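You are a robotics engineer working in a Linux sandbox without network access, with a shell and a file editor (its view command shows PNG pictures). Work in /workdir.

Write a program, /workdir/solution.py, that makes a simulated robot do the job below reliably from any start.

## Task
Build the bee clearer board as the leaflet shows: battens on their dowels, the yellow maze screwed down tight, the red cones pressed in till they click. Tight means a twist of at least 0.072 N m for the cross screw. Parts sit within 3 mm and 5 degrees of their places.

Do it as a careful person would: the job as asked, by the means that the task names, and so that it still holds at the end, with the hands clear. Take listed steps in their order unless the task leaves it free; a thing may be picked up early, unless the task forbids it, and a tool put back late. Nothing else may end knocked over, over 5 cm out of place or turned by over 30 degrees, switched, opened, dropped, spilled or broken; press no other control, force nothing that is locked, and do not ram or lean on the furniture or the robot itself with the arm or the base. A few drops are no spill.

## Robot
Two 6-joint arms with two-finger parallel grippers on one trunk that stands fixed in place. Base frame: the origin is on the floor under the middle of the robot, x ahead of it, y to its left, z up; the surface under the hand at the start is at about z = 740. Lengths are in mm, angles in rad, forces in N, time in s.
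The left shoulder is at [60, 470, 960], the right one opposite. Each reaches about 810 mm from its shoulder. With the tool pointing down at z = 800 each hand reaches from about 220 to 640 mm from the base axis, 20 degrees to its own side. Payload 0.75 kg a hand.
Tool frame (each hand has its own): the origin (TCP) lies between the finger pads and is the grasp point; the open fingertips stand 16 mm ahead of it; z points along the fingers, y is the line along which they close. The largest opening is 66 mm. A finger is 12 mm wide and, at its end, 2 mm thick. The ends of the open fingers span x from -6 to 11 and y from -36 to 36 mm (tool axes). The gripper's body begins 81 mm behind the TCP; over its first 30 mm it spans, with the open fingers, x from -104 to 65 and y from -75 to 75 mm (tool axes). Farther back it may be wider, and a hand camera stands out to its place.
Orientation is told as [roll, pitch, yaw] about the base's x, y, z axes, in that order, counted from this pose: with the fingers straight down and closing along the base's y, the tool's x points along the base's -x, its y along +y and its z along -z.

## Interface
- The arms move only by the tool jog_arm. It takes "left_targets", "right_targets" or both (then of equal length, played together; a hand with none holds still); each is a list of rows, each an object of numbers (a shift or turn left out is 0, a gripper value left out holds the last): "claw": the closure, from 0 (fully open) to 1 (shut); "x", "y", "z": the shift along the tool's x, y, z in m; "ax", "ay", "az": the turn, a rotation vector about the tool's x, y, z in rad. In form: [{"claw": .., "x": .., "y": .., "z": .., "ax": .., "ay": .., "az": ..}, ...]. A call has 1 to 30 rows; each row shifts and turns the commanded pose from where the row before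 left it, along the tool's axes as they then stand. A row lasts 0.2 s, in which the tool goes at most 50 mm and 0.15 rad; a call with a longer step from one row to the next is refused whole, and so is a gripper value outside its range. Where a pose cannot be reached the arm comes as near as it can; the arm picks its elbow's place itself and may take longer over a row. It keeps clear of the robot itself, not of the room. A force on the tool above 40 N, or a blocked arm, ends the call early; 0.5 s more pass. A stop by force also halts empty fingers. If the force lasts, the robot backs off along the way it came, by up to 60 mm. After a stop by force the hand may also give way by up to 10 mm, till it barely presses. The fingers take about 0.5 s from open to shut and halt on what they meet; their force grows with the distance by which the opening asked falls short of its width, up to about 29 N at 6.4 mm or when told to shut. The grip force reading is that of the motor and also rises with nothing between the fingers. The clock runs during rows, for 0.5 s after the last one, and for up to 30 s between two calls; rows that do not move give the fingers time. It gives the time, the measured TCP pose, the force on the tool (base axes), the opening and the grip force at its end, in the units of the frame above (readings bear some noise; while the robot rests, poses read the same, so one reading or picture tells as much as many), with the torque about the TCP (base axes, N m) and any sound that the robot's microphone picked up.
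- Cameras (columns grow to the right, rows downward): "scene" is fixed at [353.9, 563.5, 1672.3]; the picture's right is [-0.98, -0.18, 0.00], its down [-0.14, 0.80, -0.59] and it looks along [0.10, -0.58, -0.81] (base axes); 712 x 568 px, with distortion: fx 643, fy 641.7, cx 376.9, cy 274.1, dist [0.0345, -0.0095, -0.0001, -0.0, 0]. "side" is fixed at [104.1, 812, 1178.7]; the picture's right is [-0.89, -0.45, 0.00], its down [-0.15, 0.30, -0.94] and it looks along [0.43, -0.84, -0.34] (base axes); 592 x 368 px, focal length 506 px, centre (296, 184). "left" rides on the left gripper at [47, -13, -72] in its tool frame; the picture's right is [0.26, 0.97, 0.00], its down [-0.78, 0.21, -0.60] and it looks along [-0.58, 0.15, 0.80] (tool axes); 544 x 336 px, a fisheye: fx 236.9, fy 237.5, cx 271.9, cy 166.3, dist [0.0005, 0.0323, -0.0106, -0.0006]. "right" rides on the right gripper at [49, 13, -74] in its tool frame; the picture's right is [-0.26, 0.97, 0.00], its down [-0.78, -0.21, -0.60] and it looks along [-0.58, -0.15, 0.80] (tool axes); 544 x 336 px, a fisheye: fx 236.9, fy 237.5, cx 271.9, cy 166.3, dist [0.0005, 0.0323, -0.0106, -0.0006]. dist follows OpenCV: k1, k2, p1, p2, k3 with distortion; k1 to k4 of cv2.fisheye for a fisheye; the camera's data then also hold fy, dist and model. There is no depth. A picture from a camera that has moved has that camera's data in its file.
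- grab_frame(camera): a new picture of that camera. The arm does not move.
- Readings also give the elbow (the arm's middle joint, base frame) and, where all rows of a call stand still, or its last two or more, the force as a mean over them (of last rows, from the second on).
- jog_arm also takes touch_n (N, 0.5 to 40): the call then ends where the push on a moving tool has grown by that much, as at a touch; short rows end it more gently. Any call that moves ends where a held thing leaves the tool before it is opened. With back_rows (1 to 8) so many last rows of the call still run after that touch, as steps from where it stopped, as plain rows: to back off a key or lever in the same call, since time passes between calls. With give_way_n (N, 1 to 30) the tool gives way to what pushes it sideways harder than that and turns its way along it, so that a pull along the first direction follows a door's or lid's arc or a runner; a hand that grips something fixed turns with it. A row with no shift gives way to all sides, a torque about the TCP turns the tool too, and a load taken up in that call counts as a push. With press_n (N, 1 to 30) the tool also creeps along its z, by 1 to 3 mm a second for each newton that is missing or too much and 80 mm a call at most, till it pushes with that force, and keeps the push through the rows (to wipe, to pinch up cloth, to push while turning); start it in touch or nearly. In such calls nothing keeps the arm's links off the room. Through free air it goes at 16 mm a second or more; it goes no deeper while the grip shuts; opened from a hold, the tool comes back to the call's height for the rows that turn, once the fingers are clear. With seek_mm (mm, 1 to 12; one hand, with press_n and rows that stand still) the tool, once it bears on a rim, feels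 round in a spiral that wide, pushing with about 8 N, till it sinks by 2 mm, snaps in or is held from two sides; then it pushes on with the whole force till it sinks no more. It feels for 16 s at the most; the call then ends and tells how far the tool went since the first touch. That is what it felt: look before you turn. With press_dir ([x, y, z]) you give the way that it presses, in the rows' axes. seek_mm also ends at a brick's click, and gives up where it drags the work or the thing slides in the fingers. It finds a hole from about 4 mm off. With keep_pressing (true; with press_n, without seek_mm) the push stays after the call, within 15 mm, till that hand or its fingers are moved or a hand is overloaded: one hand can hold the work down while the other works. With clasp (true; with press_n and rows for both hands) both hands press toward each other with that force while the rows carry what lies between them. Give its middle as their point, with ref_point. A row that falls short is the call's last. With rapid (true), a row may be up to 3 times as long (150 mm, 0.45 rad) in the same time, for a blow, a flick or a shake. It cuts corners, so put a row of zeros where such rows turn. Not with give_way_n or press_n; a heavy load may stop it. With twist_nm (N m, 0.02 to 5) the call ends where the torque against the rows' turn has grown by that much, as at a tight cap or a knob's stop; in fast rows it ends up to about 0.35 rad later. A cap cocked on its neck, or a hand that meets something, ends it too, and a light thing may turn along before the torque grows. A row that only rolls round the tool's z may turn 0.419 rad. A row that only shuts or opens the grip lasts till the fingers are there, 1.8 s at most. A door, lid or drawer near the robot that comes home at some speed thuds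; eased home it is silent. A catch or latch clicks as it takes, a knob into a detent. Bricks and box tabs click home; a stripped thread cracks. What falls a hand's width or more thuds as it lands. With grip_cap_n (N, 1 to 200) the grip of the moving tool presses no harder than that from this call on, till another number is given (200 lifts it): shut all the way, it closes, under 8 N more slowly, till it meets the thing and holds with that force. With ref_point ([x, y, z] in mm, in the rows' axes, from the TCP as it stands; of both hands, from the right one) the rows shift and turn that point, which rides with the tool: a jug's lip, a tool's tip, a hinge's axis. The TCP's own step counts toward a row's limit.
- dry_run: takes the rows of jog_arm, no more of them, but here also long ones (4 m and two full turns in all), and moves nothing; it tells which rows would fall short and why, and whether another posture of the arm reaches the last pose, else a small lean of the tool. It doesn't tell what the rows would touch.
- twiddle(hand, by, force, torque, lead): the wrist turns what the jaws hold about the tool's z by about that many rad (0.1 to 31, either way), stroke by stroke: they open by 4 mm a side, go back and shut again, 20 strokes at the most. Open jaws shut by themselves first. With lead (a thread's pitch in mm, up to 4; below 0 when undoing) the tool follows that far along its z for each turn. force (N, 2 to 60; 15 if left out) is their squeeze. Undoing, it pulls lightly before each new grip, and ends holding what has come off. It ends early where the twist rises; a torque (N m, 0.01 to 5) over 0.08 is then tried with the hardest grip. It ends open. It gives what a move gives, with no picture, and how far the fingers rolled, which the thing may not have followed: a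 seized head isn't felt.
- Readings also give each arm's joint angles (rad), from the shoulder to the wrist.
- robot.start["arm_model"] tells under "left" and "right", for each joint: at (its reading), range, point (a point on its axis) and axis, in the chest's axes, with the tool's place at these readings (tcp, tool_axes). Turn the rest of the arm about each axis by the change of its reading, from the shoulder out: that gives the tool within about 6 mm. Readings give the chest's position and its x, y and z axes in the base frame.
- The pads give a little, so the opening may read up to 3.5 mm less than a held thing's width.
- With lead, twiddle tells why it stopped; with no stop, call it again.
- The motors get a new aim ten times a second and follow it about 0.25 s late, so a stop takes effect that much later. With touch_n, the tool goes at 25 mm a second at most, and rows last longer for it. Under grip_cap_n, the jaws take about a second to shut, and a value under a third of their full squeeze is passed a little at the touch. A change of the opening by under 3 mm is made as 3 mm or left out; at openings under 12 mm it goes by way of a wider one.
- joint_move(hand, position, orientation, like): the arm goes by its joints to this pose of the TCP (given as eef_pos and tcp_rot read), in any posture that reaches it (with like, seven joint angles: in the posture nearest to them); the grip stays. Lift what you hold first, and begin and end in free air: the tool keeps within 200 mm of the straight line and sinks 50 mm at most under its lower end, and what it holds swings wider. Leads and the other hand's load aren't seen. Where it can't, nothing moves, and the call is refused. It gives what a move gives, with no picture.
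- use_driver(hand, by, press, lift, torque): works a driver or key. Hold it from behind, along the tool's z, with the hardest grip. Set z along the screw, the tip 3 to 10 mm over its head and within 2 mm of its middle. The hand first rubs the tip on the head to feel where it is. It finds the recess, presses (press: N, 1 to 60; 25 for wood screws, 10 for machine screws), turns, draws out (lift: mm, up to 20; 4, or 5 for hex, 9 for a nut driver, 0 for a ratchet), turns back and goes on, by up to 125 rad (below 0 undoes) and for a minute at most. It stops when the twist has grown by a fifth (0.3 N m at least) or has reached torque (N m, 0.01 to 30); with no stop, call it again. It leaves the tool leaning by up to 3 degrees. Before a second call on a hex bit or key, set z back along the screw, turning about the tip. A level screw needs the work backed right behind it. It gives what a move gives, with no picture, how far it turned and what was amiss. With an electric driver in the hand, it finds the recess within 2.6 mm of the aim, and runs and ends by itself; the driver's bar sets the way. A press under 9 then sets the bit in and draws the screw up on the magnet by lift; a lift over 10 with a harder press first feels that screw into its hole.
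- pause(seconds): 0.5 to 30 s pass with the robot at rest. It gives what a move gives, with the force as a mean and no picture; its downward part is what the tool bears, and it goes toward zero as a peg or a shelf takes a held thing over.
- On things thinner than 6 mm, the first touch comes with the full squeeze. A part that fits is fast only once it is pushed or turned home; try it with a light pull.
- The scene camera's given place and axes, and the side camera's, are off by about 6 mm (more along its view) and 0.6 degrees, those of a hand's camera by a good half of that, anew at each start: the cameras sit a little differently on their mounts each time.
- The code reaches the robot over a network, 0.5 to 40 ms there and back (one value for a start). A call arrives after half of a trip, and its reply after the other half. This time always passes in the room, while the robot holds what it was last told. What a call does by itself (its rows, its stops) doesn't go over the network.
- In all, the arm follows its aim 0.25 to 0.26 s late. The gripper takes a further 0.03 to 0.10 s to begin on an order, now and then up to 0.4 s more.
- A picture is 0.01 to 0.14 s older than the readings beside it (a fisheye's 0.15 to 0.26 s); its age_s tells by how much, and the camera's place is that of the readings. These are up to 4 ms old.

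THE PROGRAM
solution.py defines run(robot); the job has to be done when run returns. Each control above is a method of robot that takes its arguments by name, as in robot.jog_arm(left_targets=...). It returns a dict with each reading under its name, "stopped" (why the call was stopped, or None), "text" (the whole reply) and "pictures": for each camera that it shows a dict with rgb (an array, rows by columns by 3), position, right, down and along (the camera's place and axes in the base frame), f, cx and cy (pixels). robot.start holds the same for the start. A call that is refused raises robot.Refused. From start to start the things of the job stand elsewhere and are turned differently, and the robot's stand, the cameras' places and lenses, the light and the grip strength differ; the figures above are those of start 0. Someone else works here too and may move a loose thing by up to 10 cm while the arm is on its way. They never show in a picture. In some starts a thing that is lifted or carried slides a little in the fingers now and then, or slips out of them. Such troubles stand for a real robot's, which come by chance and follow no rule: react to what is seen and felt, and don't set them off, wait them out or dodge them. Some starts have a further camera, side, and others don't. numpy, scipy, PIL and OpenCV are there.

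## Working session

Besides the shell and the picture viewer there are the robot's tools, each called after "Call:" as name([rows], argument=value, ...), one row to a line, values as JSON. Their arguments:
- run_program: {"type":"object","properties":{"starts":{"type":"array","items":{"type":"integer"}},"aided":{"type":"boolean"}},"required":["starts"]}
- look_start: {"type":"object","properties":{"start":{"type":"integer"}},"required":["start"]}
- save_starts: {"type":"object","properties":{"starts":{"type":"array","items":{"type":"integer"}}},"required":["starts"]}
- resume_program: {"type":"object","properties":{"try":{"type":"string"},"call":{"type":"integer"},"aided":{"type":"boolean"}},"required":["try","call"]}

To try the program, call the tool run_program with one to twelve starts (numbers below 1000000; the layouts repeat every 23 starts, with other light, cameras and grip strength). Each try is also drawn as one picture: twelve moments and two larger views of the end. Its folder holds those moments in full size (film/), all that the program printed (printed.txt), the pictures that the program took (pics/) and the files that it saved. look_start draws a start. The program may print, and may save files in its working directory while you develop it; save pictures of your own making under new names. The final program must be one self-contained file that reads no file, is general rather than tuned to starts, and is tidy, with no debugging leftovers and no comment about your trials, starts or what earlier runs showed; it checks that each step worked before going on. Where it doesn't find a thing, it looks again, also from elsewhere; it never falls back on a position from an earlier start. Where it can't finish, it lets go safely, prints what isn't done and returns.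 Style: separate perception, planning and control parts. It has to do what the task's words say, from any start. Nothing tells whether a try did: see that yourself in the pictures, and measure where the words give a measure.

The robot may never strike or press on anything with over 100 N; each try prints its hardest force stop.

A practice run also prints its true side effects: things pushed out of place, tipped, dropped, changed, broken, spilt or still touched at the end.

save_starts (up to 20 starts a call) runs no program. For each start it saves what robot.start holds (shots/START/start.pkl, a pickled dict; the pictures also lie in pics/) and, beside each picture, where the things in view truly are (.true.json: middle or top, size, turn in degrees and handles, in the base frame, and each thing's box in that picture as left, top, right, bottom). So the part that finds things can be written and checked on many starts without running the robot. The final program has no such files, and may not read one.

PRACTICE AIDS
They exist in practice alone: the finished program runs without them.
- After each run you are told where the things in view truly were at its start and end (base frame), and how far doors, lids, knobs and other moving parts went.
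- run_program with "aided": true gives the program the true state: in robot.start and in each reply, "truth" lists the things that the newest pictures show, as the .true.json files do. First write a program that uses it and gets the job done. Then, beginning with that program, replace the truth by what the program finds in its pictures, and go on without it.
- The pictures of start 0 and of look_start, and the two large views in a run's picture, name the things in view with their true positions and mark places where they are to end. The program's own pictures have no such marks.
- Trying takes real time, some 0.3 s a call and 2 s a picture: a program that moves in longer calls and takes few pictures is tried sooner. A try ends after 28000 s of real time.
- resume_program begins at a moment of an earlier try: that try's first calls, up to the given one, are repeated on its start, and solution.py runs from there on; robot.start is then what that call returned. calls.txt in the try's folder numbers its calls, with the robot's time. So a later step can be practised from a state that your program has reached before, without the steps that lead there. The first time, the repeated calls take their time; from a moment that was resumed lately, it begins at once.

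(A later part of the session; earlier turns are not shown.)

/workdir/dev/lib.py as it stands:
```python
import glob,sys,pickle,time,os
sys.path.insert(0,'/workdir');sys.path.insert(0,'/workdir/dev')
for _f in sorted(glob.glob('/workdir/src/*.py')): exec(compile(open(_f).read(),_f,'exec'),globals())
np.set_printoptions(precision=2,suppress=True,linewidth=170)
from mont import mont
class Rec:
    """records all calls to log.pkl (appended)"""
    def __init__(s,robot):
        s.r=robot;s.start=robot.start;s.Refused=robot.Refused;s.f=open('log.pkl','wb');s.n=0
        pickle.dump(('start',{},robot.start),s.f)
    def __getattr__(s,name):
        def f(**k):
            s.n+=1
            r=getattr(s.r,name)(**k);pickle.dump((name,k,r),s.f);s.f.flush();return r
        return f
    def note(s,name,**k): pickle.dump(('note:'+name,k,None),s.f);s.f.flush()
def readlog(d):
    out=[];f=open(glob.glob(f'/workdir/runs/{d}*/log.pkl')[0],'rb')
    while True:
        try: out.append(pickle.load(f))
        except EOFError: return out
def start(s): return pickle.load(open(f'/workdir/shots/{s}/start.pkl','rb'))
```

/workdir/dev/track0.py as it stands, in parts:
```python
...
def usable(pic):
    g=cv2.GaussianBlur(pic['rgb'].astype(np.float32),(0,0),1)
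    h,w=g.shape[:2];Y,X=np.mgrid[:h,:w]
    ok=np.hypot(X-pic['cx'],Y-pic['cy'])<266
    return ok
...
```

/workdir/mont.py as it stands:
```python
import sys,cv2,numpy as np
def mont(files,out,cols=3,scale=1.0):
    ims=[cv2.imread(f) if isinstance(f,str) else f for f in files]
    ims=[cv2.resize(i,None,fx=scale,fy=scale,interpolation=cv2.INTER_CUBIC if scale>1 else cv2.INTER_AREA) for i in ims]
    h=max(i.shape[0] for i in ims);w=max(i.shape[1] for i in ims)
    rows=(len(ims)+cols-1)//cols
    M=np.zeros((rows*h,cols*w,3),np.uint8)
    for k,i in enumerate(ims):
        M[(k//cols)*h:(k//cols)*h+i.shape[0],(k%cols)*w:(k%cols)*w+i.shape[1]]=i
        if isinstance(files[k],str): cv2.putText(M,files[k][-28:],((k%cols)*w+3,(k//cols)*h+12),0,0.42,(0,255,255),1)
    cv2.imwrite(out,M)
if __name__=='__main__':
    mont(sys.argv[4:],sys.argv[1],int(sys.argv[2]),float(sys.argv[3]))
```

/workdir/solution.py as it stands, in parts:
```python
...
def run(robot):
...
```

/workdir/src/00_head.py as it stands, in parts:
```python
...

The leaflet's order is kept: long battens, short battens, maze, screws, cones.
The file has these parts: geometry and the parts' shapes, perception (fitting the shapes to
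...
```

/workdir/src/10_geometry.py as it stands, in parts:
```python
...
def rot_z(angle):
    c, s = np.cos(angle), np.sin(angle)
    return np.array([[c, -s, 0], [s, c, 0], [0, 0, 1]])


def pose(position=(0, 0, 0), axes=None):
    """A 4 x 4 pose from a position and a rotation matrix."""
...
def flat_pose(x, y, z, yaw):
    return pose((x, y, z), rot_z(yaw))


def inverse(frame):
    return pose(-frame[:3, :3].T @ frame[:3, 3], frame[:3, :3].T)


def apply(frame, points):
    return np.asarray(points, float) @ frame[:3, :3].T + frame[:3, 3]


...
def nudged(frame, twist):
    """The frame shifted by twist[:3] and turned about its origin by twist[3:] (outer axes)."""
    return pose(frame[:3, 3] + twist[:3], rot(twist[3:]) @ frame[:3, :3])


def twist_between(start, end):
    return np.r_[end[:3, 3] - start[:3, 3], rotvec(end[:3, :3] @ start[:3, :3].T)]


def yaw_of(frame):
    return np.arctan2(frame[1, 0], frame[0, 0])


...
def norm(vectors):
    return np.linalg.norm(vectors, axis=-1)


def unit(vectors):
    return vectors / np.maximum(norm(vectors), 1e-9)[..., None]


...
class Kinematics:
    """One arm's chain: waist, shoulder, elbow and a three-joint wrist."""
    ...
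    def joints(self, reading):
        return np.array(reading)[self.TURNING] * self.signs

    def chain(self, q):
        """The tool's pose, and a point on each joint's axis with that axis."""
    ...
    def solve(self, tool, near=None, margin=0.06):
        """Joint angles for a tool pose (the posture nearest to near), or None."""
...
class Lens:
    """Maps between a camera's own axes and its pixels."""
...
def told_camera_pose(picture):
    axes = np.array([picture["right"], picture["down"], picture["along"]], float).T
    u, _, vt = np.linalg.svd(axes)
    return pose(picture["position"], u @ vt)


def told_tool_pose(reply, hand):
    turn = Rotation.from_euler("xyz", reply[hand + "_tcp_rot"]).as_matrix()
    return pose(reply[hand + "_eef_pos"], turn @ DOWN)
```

```bash
cd /workdir; cat > src/20_shapes.py <<'E'
# ======================================================================================
# The parts' shapes
# ======================================================================================
# A shape gives its edges as rows of (point, tangent, outward direction, tone) in its own axes.
# A tone weighs red, green and blue so that the part is higher than what lies outside the edge.

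TABLE = 740.0
PALE = np.array([0.35, 0.25, 0.4])
DARK = -PALE
ORANGE = np.array([0.9, 0.0, -0.9])
YELLOW = np.array([0.5, 0.5, -0.9])
RED = np.array([0.9, -0.9, 0.0])


def line(start, end, outward, tone, step=4.0):
    start, end = np.array(start, float), np.array(end, float)
    count = max(int(norm(end - start) / step), 2)
    edges = np.empty((count, 4, 3))
    edges[:, 0] = start + (np.arange(count)[:, None] + 0.5) / count * (end - start)
    edges[:, 1:] = unit(end - start), outward, tone
    return edges


def ring(centre, radius, side, tone, count=20):
    """A level circle: side is 1 round a disc and -1 round a hole."""
    angles = np.arange(count) * 2 * np.pi / count
    radial = np.stack([np.cos(angles), np.sin(angles), 0 * angles], 1)
    return np.stack([centre + radius * radial, np.cross(EZ, radial), side * radial,
                     np.tile(tone, (count, 1))], 1)


def outline(corners, height, tone, step=4.0):
    """The sides of a level polygon whose corners run anticlockwise."""
    corners = np.array([(x, y, height) for x, y in corners], float)
    return np.concatenate([line(a, b, np.cross(unit(b - a), EZ), tone, step)
                           for a, b in zip(corners, np.roll(corners, -1, axis=0))])


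def rectangle(half_length, half_width):
    return [(half_length, -half_width), (half_length, half_width),
            (-half_length, half_width), (-half_length, -half_width)]


def moved_edges(frame, edges):
    result = edges.copy()
    result[:, :3] = edges[:, :3] @ frame[:3, :3].T
    result[:, 0] += frame[:3, 3]
    return result


def turned_silhouette(sections, eye, tone, step=2.0, foot=(0, 0, 0)):
    """The silhouette of a turned body, made of sections (z0, radius0, z1, radius1)."""
    eye = eye - foot
    towards, distance = unit(eye * [1, 1, 0]), max(norm(eye[:2]), 1e-6)
    pieces = []
    for z0, r0, z1, r1 in sections:
        slope = (r1 - r0) / (z1 - z0)
        grazing = (r0 + slope * (eye[2] - z0)) / distance
        for side in (1, -1) if abs(grazing) < 1 else ():
            radial = rot_z(side * np.arccos(grazing)) @ towards
            pieces.append(line(r0 * radial + z0 * EZ, r1 * radial + z1 * EZ,
                               radial - slope * EZ, tone, step))
        for z, radius in ((z0, r0), (z1, r1)):
            rim = ring(z * EZ, radius, 1, tone, int(max(12, 2 * np.pi * radius / step)))
            rim[:, 2] = np.cross(rim[:, 1], unit(rim[:, 0] - eye))
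            centre = (z0 + z1) / 2 * EZ
            rim[:, 2] *= np.sign(np.sum(rim[:, 2] * (rim[:, 0] - centre), 1))[:, None]
            pieces.append(rim)
    edges = np.concatenate(pieces)
    sight = edges[:, 0] + 0.4 * unit(edges[:, 2]) - eye
    clear = np.ones(len(edges), bool)
    for z0, r0, z1, r1 in sections:
        slope, rise = (r1 - r0) / (z1 - z0), np.where(np.abs(sight[:, 2]) < 1e-6, 1e-6, sight[:, 2])
        first, last = np.sort([(z0 - eye[2]) / rise, (z1 - eye[2]) / rise], axis=0)
        first, last = np.clip(first, 0.3, 1.7), np.clip(last, 0.3, 1.7)
        along = eye + np.linspace(first, last, 60)[..., None] * sight
        inside = norm(along[..., :2]) < r0 + slope * (along[..., 2] - z0)
        clear &= ~(inside.any(0) & (last > first))
    return moved_edges(pose(foot), edges[clear])


class Board:
    """Origin in the middle of the top face, x along the length."""

    name = "board"
    HALF, THICK = np.array([260.0, 105.0]), 9.0
    DOWEL, DOWEL_HEIGHT = np.array([250.0, 95.0]), 17.0
    PEG, PEG_HEIGHT, INSERT = 42.0, 8.0, 70.0
    CONE_HOLES = [(x, y) for x in (170.0, -170.0) for y in (38.0, -38.0)]

    def __init__(self):
        self.dowels = [np.array([sx * self.DOWEL[0], sy * self.DOWEL[1], 0])
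                       for sx in (1, -1) for sy in (1, -1)]
        self.pegs = [side * self.PEG * EX for side in (1, -1)]
        self.flat = np.concatenate(
            [outline(rectangle(*self.HALF), 0, PALE, 5), ring(np.zeros(3), 14.0, -1, PALE)]
            + [ring(np.array([x, y, 0]), 13.0, -1, PALE) for x, y in self.CONE_HOLES]
            + [ring(side * self.INSERT * EX, 5.0, 1, -EZ, 10) for side in (1, -1)])
        self.blocks = np.array(
            [[(*-self.HALF, -self.THICK), (*self.HALF, 0)]]
            + [[at - (3, 3, 0), at + (3, 3, self.DOWEL_HEIGHT)] for at in self.dowels]
            + [[at - (2.5, 2.5, 0), at + (2.5, 2.5, self.PEG_HEIGHT)] for at in self.pegs])

    def edges(self, eye):
        return self.flat


class Batten:
    """Origin in the middle of the underside, x along the length; each end is halved."""

    WIDTH, HEIGHT, LAP, HOLE = 20.0, 18.0, 20.4, 3.5

    def __init__(self, name, length, laps_below):
        self.name, self.half, self.pitch = name, length / 2, length / 2 - 10
        shoulder, w, h = self.half - self.LAP, self.WIDTH / 2, self.HEIGHT
        lap_bottom, lap_top = (0, h / 2) if laps_below else (h / 2, h)
        self.holes = np.array([(side * self.pitch, 0, lap_bottom) for side in (1, -1)])
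        self.blocks = np.array([[(-shoulder, -w, 0), (shoulder, w, h)],
                                [(shoulder, -w, lap_bottom), (self.half, w, lap_top)],
                                [(-self.half, -w, lap_bottom), (-shoulder, w, lap_top)]])
        end = [line((self.half, -w + 1, lap_top), (self.half, w - 1, lap_top), EX, ORANGE, 2),
               ring(np.array([self.pitch, 0, lap_top]), self.HOLE, -1, ORANGE, 14)]
        for side in (1, -1):
            end += [line((shoulder, side * w, lap_top), (self.half, side * w, lap_top),
                         side * EY, ORANGE, 2.5),
                    line((0, side * w, h), (shoulder, side * w, h), side * EY, ORANGE, 4)]
        end = np.concatenate(end)
        self.top = np.concatenate([end, moved_edges(pose(axes=rot_z(np.pi)), end)])

    def edges(self, eye):
        return self.top


class Maze:
    """Origin in the middle of the underside, x along the length."""

    name = "maze"
    HEIGHT = 10.0
    CORNERS = [(82, -10), (82, 10), (20, 28), (-20, 28), (-82, 10), (-82, -10), (-20, -28), (20, -28)]

    def __init__(self):
        self.holes = np.array([side * Board.PEG * EX for side in (1, -1)])
        rings = [ring(np.array([side * x, 0, self.HEIGHT]), radius, -1, YELLOW, 12)
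                 for side in (1, -1) for x, radius in ((Board.PEG, 2.8), (Board.INSERT, 2.6))]
        self.top = np.concatenate([outline(self.CORNERS, self.HEIGHT, YELLOW, 3)] + rings)
        self.blocks = np.array([[(-x, -y, 0), (x, y, self.HEIGHT)]
                                for x, y in ((82, 13), (68, 18), (50, 23), (30, 28))], float)

    def edges(self, eye):
        return self.top


class Cone:
    """Origin in the middle of the flange's underside, z towards the tip."""

    name = "cone"
    COLLAR, FLANGE, BAND, TIP = 8.0, 2.0, 12.0, 44.0
    SECTIONS = [(-COLLAR, 12.8, 0, 12.8), (0, 18.0, FLANGE, 18.0), (FLANGE, 14.5, BAND, 14.0),
                (BAND, 13.5, TIP, 4.5)]

    def __init__(self):
        self.blocks = np.array([[(-r, -r, low), (r, r, high)] for low, high, r in (
            (-self.COLLAR, 0, 12), (0, self.FLANGE, 17), (self.FLANGE, 20, 13), (20, 32, 10),
            (32, self.TIP, 6.5))], float)

    def edges(self, eye):
        return turned_silhouette(self.SECTIONS, eye, RED)


class Fingers:
    """The two fingers in the tool's axes; a finger's y counts from its pad."""

    TIP, PAD_MIDDLE, WIDEST = 16.0, 2.7, 66.0
    LINES = [((8.68, 3.03, 14), (18.42, 23.3, -34), (1, 0.5, 0.3), 1.8),
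             ((-3.26, 0.53, 11), (-23.31, 5.99, -45), (-1, -0.3, 0.3), 2.0),
             ((2, 0, 16), (7.5, 0, 16), (0, -0.3, 1), 0.7)]
    # Convex pieces, each between two rectangles (z, least x, most x, least y, most y).
    PIECES = [((16, -2.5, 8.4, 0, 2.4), (-38, -21, 19.3, 4, 25)),
              ((-38, -21, 20, 4, 25), (-48, -25, 27, 5, 27)),
              ((-48, -25, 27, 5, 27), (-58, -25, 27, 5, 26)),
              ((-58, -25, 24, 5, 26), (-80, -25, 23, 5, 25))]
    blocks = np.zeros((0, 2, 3))

    def __init__(self, opening):
        self.opening = opening

    def _on_both(self, points):
        points = np.asarray(points, float) + (0, self.opening / 2, 0)
        return [points, points * (1, -1, 1)]

    def edges(self, eye):
        return np.concatenate([
            line(*ends, np.multiply(outward, (1, side, 1)), DARK, step)
            for start, end, outward, step in self.LINES
            for ends, side in zip(self._on_both([start, end]), (1, -1))])

    def hulls(self, layers=5):
        """Points that span each convex piece of each finger."""
        return [hull for low, high in self.PIECES for hull in self._on_both(
            [(x, y, z) for z, x0, x1, y0, y1 in np.linspace(low, high, layers)
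             for x in np.linspace(x0, x1, 3) for y in (y0, y1)])]


BOARD, MAZE, CONE = Board(), Maze(), Cone()
LONG = Batten("long batten", 520.0, laps_below=True)
SHORT = Batten("short batten", 210.0, laps_below=False)


class Part:
    """A thing of the job and where it is thought to be."""

    def __init__(self, shape, frame):
        self.shape, self.frame = shape, frame
        self.seat = None                    # its pose on the board, once it is fitted there


E
cat > src/30_fit.py <<'E'
# ======================================================================================
# Perception: fitting shapes to pictures
# ======================================================================================

def spread(across, height, tilt, turn):
    """The covariance of a twist, from its standard deviations."""
    return np.diag(np.square([across, across, height, tilt, tilt, turn]))


def carried(origin, point):
    """The matrix that retells a twist about origin as a twist about point."""
    matrix = np.eye(6)
    matrix[:3, 3:] = np.cross(np.eye(3), point - origin).T
    return matrix


def blocked(eye, points, frame, blocks, margin):
    """Which points are hidden from the eye by blocks (in the axes of frame) grown by margin."""
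    if len(blocks) == 0:
        return np.zeros(len(points), bool)
    local = inverse(frame)
    eye, points = apply(local, eye), apply(local, points)
    sight = points - eye
    sight[np.abs(sight) < 1e-9] = 1e-9
    low = (blocks[:, None, 0] - margin - eye) / sight
    high = (blocks[:, None, 1] + margin - eye) / sight
    enter, leave = np.minimum(low, high).max(-1), np.maximum(low, high).min(-1)
    return ((enter < leave) & (enter < 1) & (leave > 0)).any(0)


class View:
    """A picture with its lens, its camera's pose and the pixels that show the room."""

    IMAGE_CIRCLE = 1.1

    def __init__(self, picture, camera):
        self.rgb = picture["rgb"].astype(np.float32)
        self.lens, self.camera = Lens(picture), camera
        self.usable = np.zeros(self.rgb.shape[:2], np.uint8)
        self.usable[3:-3, 3:-3] = 1
        if self.lens.fisheye:
            rows, columns = np.indices(self.usable.shape)
            radius = np.hypot(columns - self.lens.centre[0], rows - self.lens.centre[1])
            self.usable[radius > self.IMAGE_CIRCLE * self.lens.focal[0]] = 0

    @property
    def eye(self):
        return self.camera[:3, 3]

    def project(self, points):
        return self.lens.project((points - self.eye) @ self.camera[:3, :3])

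    def sees(self, points):
        pixels = np.rint(self.project(points)).astype(int)
        columns, rows = np.moveaxis(np.clip(pixels, 0, self.lens.size - 1), -1, 0)
        return (self.usable[rows, columns] > 0) & ((points - self.eye) @ self.camera[:3, 2] > 5)

    def sample(self, pixels):
        pixels = pixels.astype(np.float32)
        return cv2.remap(self.rgb, pixels[..., 0], pixels[..., 1], cv2.INTER_LINEAR,
                         borderMode=cv2.BORDER_REPLICATE)

    def hide_fingers(self, tool, opening):
        for hull in Fingers(opening).hulls():
            pixels = cv2.convexHull(np.rint(self.project(apply(tool, hull))).astype(np.int32))
            cv2.fillConvexPoly(self.usable, pixels, 0)
            cv2.polylines(self.usable, [pixels], True, 0, 4)


class Fit:
    """A shape's pose in one view, its covariance, and how much of the shape was found."""

    def __init__(self, frame, covariance, found, expected):
        self.frame, self.covariance, self.found = frame, covariance, found
        self.support = found / max(expected, 1)

    def good(self, support=0.65, found=30):
        return self.support >= support and self.found >= found


class EdgeSearch:
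    """The tone's drops across each visible edge of a shape, within a reach in pixels."""

    LEAST_DROP, EDGE_NOISE = 9.0, 0.55

    def __init__(self, view, shape, frame, others):
        edges = moved_edges(frame, shape.edges(apply(inverse(frame), view.eye)))
        points = edges[:, 0]
        keep = view.sees(points) & ~blocked(view.eye, points, frame, shape.blocks, -0.3)
        for other in others:
            keep[keep] = ~blocked(view.eye, points[keep] + 0.3 * EZ, other.frame,
                                  other.shape.blocks, 0.6)
        edges, points = edges[keep], points[keep]
        pixels = view.project(points)
        along = view.project(points + edges[:, 1]) - pixels
        normals = unit(along)[:, ::-1] * (1, -1)
        outward = np.sum(normals * (view.project(points + 0.3 * edges[:, 2]) - pixels), 1)
        normals *= np.sign(outward)[:, None]
        gradient = np.stack([np.sum(normals * (view.project(points + 0.1 * axis) - pixels), 1) / 0.1
                             for axis in np.eye(3)], 1)
        self.view, self.pixels, self.normals, self.tones = view, pixels, normals, edges[:, 3]
        self.jacobian = np.hstack([gradient, np.cross(points - frame[:3, 3], gradient)])
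        # Samples that crowd into the same pixels must not count as independent.
        self.worth = np.clip(norm(along) * 1.2, 0.15, 1.0)

    def uncertainty(self, covariance):
        """How far, in pixels, most edges may lie from where they are expected."""
        variances = np.sum(self.jacobian @ covariance * self.jacobian, 1)
        return np.sqrt(np.percentile(variances, 85))

    def scan(self, reach):
        steps = np.arange(-reach - 1, reach + 1.01, 0.5)
        across = self.pixels[:, None] + steps[:, None] * self.normals[:, None]
        sideways = self.normals[:, None, ::-1] * (1, -1)
        colours = sum(self.view.sample(across + side * sideways) for side in (-0.8, 0, 0.8)) / 3
        tone = np.einsum("nsc,nc->ns", colours, self.tones)
        self.drops = np.maximum(tone[:, :-4] + tone[:, 1:-3] - tone[:, 3:-1] - tone[:, 4:], 0) / 2
        self.steps = steps[2:-2]

    def best_guess(self, mean, covariance, blur, rng):
        """The twist that lays most edges on drops, by drawing and narrowing."""
        scores = ndimage.gaussian_filter1d(np.tanh(self.drops / 40), 2 * blur, axis=1)
        scores *= self.worth[:, None]
        scores[:, [0, -1]] = 0
        rows = np.arange(0, len(scores), 1 + len(scores) // 150)
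        floor = 1e-4 * covariance
        for _ in range(4):
            twists = rng.multivariate_normal(mean, covariance, 700, check_valid="ignore")
            index = np.rint((twists @ self.jacobian[rows].T - self.steps[0]) * 2).astype(int)
            total = scores[rows, np.clip(index, 0, len(self.steps) - 1)].sum(1)
            best = twists[np.argsort(-total)[:25]]
            mean, covariance = best.mean(0), 1.3 * np.cov(best.T) + floor
        return mean

    def match(self, twist, slack):
        """For each edge the offset of the likeliest drop, and its weight."""
        drops, expected = self.drops, self.jacobian @ twist
        peaks = (drops >= np.roll(drops, 1, 1)) & (drops >= np.roll(drops, -1, 1))
        nearness = np.exp(-0.125 * ((self.steps - expected[:, None]) / slack) ** 2)
        index = np.clip((drops * peaks * nearness).argmax(1), 1, len(self.steps) - 2)
        before, peak, after = (drops[np.arange(len(index)), index + k] for k in (-1, 0, 1))
        bend = np.minimum(before - 2 * peak + after, -1e-6)
        offsets = self.steps[index] + 0.5 * np.clip(0.5 * (before - after) / bend, -1, 1)
        weights = (peak > self.LEAST_DROP) / (1 + ((offsets - expected) / slack) ** 2) ** 2
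        return offsets, weights * self.worth


def fit_shape(view, shape, start, prior, others=(), seed=0):
    """Moves a shape from its start pose, within the prior covariance, onto the view's edges."""
    rng, information = np.random.default_rng(seed), np.linalg.inv(prior)
    frame, doubt, reach, rounds_at_finest = start, prior, None, 0
    while rounds_at_finest < 2:
        search = EdgeSearch(view, shape, frame, others)
        if len(search.pixels) < 6:
            return Fit(start, prior, 0, 0)
        reach = min(2.5 * search.uncertainty(prior), 40) if reach is None else reach / 2.2
        reach = max(np.ceil(reach), 3)
        rounds_at_finest += reach == 3
        search.scan(reach)
        so_far, twist = twist_between(start, frame), np.zeros(6)
        if reach > 4:
            twist = search.best_guess(twist, doubt, reach / 8, rng)
        for slack in (reach / 6 + 0.5, reach / 12 + 0.6, 0.8, 0.8):
            offsets, weights = search.match(twist, slack)
            weighted = search.jacobian.T * weights / search.EDGE_NOISE ** 2
            covariance = np.linalg.inv(information + weighted @ search.jacobian)
            twist = covariance @ (weighted @ offsets - information @ so_far)
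        frame, doubt = nudged(frame, twist), doubt / 5 + covariance
    offsets, weights = search.match(twist, 1.0)
    on_edge = weights > 0.25 * search.worth
    fit = Fit(frame, covariance, search.worth[on_edge].sum(), search.worth.sum())
    fit.search, fit.on_edge, fit.offsets = search, on_edge, offsets - search.jacobian @ twist  # DEV
    return fit


def best_fit(view, shape, starts, prior, others=()):
    """The best of the fits from several start poses."""
    fits = []
    for seed, start in enumerate(starts):
        fits.append(fit_shape(view, shape, start, prior, others, seed))
        if fits[-1].good(0.9):
            break
    return max(fits, key=lambda fit: fit.support ** 2 * np.sqrt(fit.found))


E
cat > src/35_calib.py <<'E'
# ======================================================================================
# Perception: where the hands truly are
# ======================================================================================

def find_camera_mount(picture, told_tool, opening):
    """The hand camera's pose in the tool's axes, from the fingers' outline."""
    told = inverse(told_tool) @ told_camera_pose(picture)
    view = View(picture, told)
    view.rgb = 255 * (view.rgb / 255) ** 0.8
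    lever = carried(view.eye, np.zeros(3))
    prior = lever @ spread(3.5, 4.5, 0.005, 0.005) @ lever.T
    fit = best_fit(view, Fingers(opening), [pose()] * 6, prior)
    return inverse(fit.frame) @ told, fit


class ArmModel:
    """The true tool pose from the joint readings, with the errors that calibration finds."""

    MIDDLE = np.array([0, 0.5, 1.3, 0, 1.2, 0])
    # Joint offsets, joint gains, base shift and tilt, link lengths, flange shift and turn.
    DEVIATIONS = np.array([0.025, 0.025, 0.025, 0.045, 0.045, 0.03] + [0.008] * 6 + [4, 4, 5, 0.008, 0.008]
                          + [1.5, 1.5] + [0.7, 0.7, 1.0, 0.003, 0.003, 0.003])

    def __init__(self, kinematics):
        self.kinematics, self.mount = kinematics, None
        self.errors = np.zeros(len(self.DEVIATIONS))

    def tool(self, q):
        e, shoulder = self.errors, self.kinematics.shoulder
        tool, points, _ = self.kinematics.chain(q + e[:6] + e[6:12] * (q - self.MIDDLE))
        tool[:3, 3] += e[17:19] @ unit(np.diff(points[1:4], axis=0))
        base = pose(shoulder + e[12:15], rot([e[15], e[16], 0])) @ pose(-shoulder)
        return base @ tool @ pose(e[19:22], rot(e[22:25]))

    def sensitivity(self, q):
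        """How the tool's twist depends on the errors."""
        tool, points, _ = self.kinematics.chain(q + self.errors[:6])
        jacobian = self.kinematics.jacobian(q + self.errors[:6])
        lengths = np.vstack([unit(np.diff(points[1:4], axis=0)).T, np.zeros((3, 2))])
        return np.hstack([jacobian, jacobian * (q - self.MIDDLE),
                          carried(self.kinematics.shoulder, tool[:3, 3])[:, :5], lengths,
                          np.kron(np.eye(2), tool[:3, :3])])

    def joints_for(self, tool, near):
        """The readings at which the tool truly has this pose, or None."""
        q = self.kinematics.solve(tool, near)
        if q is None:
            return None
        q = q - self.errors[:6]
        scale = np.array([1, 1, 1, 200, 200, 200])
        for _ in range(6):
            miss = twist_between(self.tool(q), tool) * scale
            if norm(miss) < 0.03:
                break
            jacobian = self.kinematics.jacobian(q + self.errors[:6]) * scale[:, None]
            q = q + np.linalg.solve(jacobian.T @ jacobian + 4 * np.eye(6), jacobian.T @ miss)
        within = np.all(q > self.kinematics.low + 0.03) and np.all(q < self.kinematics.high - 0.03)
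        return q if within and norm(miss) < 2 else None


class Calibration:
    """A Kalman filter over both arms' errors and the board's place, fed by views of the board."""

    UNEXPLAINED = spread(0.35, 0.45, 0.002, 0.0015)
    PLANAR = np.eye(6)[:, [0, 1, 5]]

    def __init__(self, models, board):
        self.models, self.board = models, board
        deviations = np.r_[ArmModel.DEVIATIONS, ArmModel.DEVIATIONS, 0, 0, 0]
        self.covariance = np.diag(deviations ** 2)

    def _errors_of(self, hand):
        size = len(ArmModel.DEVIATIONS)
        return slice(HANDS.index(hand) * size, (HANDS.index(hand) + 1) * size)

    def board_may_have_moved(self, distance, turn):
        self.covariance[-3:, -3:] += np.diag(np.square([distance, distance, turn]))

    def _effect(self, hand, q, point):
        """How a thing at this point seems to move with the state, and what no state explains."""
        lever = carried(self.models[hand].tool(q)[:3, 3], point)
        effect = np.zeros((6, len(self.covariance)))
        effect[:, self._errors_of(hand)] = -lever @ self.models[hand].sensitivity(q)
        return effect, lever @ self.UNEXPLAINED @ lever.T

    def doubt(self, hand, q, point):
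        """The covariance that the hand's own uncertainty adds to a thing seen at this point."""
        effect, unexplained = self._effect(hand, q, point)
        return effect @ self.covariance @ effect.T + unexplained

    def see_board(self, hand, q, view, shape, others):
        """Fits the board, learns from it and corrects the view's camera. Returns the fit."""
        effect, unexplained = self._effect(hand, q, self.board.frame[:3, 3])
        effect[:, -3:] = self.PLANAR
        expected = effect @ self.covariance @ effect.T
        prior = 1.01 * expected + unexplained
        fit = best_fit(view, shape, [self.board.frame] * 3, prior, others)
        if not fit.good():
            return fit
        gain = self.covariance @ effect.T @ np.linalg.inv(prior)
        change = gain @ twist_between(self.board.frame, fit.frame)
        self.covariance -= gain @ (prior - fit.covariance) @ gain.T
        for name, model in self.models.items():
            model.errors += change[self._errors_of(name)]
        self.board.frame = nudged(self.board.frame, self.PLANAR @ change[-3:])
        view.camera = self.board.frame @ inverse(fit.frame) @ view.camera
        return fit


E
cat >> dev/lib.py <<'E'
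def draw(view,fits=(),scale=1):
    im=np.clip(view.rgb,0,255).astype(np.uint8)[:,:,::-1].copy();im[view.usable==0]=im[view.usable==0]//2+(40,0,40)
    im=cv2.resize(im,None,fx=scale,fy=scale,interpolation=cv2.INTER_CUBIC)
    for f in fits:
        if not hasattr(f,'search'): continue
        for u,ok in zip(f.search.pixels,f.on_edge): cv2.circle(im,tuple(np.rint((u+0.5)*scale-0.5).astype(int)),1,(0,200,0) if ok else (255,0,255),-1)
    return im
def logpics(run):
    L=readlog(run);out=[];last=None
    for n,k,r in L:
        if r is not None and r.get('time_s') is not None: last=r
        if n=='grab_frame': out.append((k['camera'],r['pictures'][k['camera']],last))
    return L[0][2],out
E
cat > dev/t14.py <<'E'
from lib import *
def calibrated(run,verbose=False,n=99):
    st,ps=logpics(run);b=[t for t in st['truth'] if t['name']=='clearer board'][0]
    board=Part(BOARD,flat_pose(b['centre'][0]+8,b['centre'][1]-8,749,deg(b['yaw']+181)))
    K={h:Kinematics(st['arm_model'][h],np.array(st['chest position'])) for h in HANDS};M={h:ArmModel(K[h]) for h in HANDS}
    cal=Calibration(M,board);cal.board_may_have_moved(15,0.02);views=[]
    for h in HANDS: M[h].mount,f=find_camera_mount(st['pictures'][h],told_tool_pose(st,h),66)
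    cnt={h:0 for h in HANDS}
    for h,p,r in ps:
        if h=='scene': continue
        cnt[h]+=1
        if cnt[h]>n: continue
        q=K[h].solve(told_tool_pose(r,h),K[h].joints(r[h+'_joint angles']),0);tool=M[h].tool(q)
        v=View(p,tool@M[h].mount);v.hide_fingers(tool,r[h+'_gripper_width']);c0=v.camera
        f=cal.see_board(h,q,v,BOARD,[]);v.fit=f;v.h=h;views.append(v)
        if verbose and (cnt[h]<5 or cnt[h]%8==0 or not f.good(0.85)): print(h,cnt[h],'%.2f %d'%(f.support,f.found),twist_between(tool,v.camera@inverse(M[h].mount))*[1,1,1,1e3,1e3,1e3])
    if verbose: print(board.frame[:3,3],np.degrees(yaw_of(board.frame))-180,b['centre'],b['yaw'])
    return st,cal,views
if __name__=='__main__':
    ims=[]
    for run in('004_start0','004_start9','004_start25'):
        t=time.time();st,cal,views=calibrated(run,run[-1]=='5');print(time.time()-t,cal.board.frame[:3,3])
        ims+=[draw(v,[v.fit]) for v in views[::40]]
        pickle.dump((st,cal,views),open(f'dev/cal_{run}.pkl','wb'))
    mont(ims,'v/a.png',3,1)
E
export OMP_NUM_THREADS=1; python3 dev/t14.py
```

```text
3.545170783996582 [ 554.96 -137.89  749.  ]
3.298999786376953 [ 531.83 -194.44  749.  ]
right 1 0.99 194 [ -0.68 -19.92  -2.05 -28.4   36.78 -62.46]
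right 2 1.00 188 [-3.25  1.7  -0.59 -1.53 11.43 -0.79]
right 3 0.99 161 [ 0.49  1.54 -0.06 -5.73 -1.23 -2.72]
right 4 0.98 154 [-0.13 -0.25 -0.5   1.39 -0.19  3.15]
right 8 0.99 152 [-0.31  0.48 -0.14  1.42 -0.9  -0.19]
right 16 1.00 166 [-0.63 -0.62 -0.24 -3.13  1.26  0.26]
right 24 1.00 136 [ 0.33 -0.05 -0.21 -0.54 -1.23  1.05]
right 32 1.00 200 [-0.71  0.04  0.09  0.02 -0.19  0.61]
left 1 0.97 182 [ -4.64  -6.62   1.45 -32.83   2.8   -2.84]
left 2 0.96 163 [ 1.68 -1.59  1.24 -0.19 -1.11 -2.02]
left 3 1.00 142 [-0.13  0.28 -0.61 -0.02  2.99  4.09]
left 4 0.98 140 [-0.24 -0.56 -0.65 -0.09 -1.55 -2.32]
left 8 0.95 151 [-0.33  0.2   0.58 -0.57 -2.28 -0.74]
left 16 1.00 188 [-0.36  0.    0.39  0.36 -0.17 -0.66]
left 24 0.96 139 [-0.18  0.27  0.02 -0.22  0.78  1.29]
left 32 0.98 142 [ 0.09 -0.   -0.14  0.15  0.73  1.06]
[638.41 -84.97 749.  ] -95.29222708878714 [643.0, -78.0, 753.0] -95.0
2.746389150619507 [638.41 -84.97 749.  ]
```

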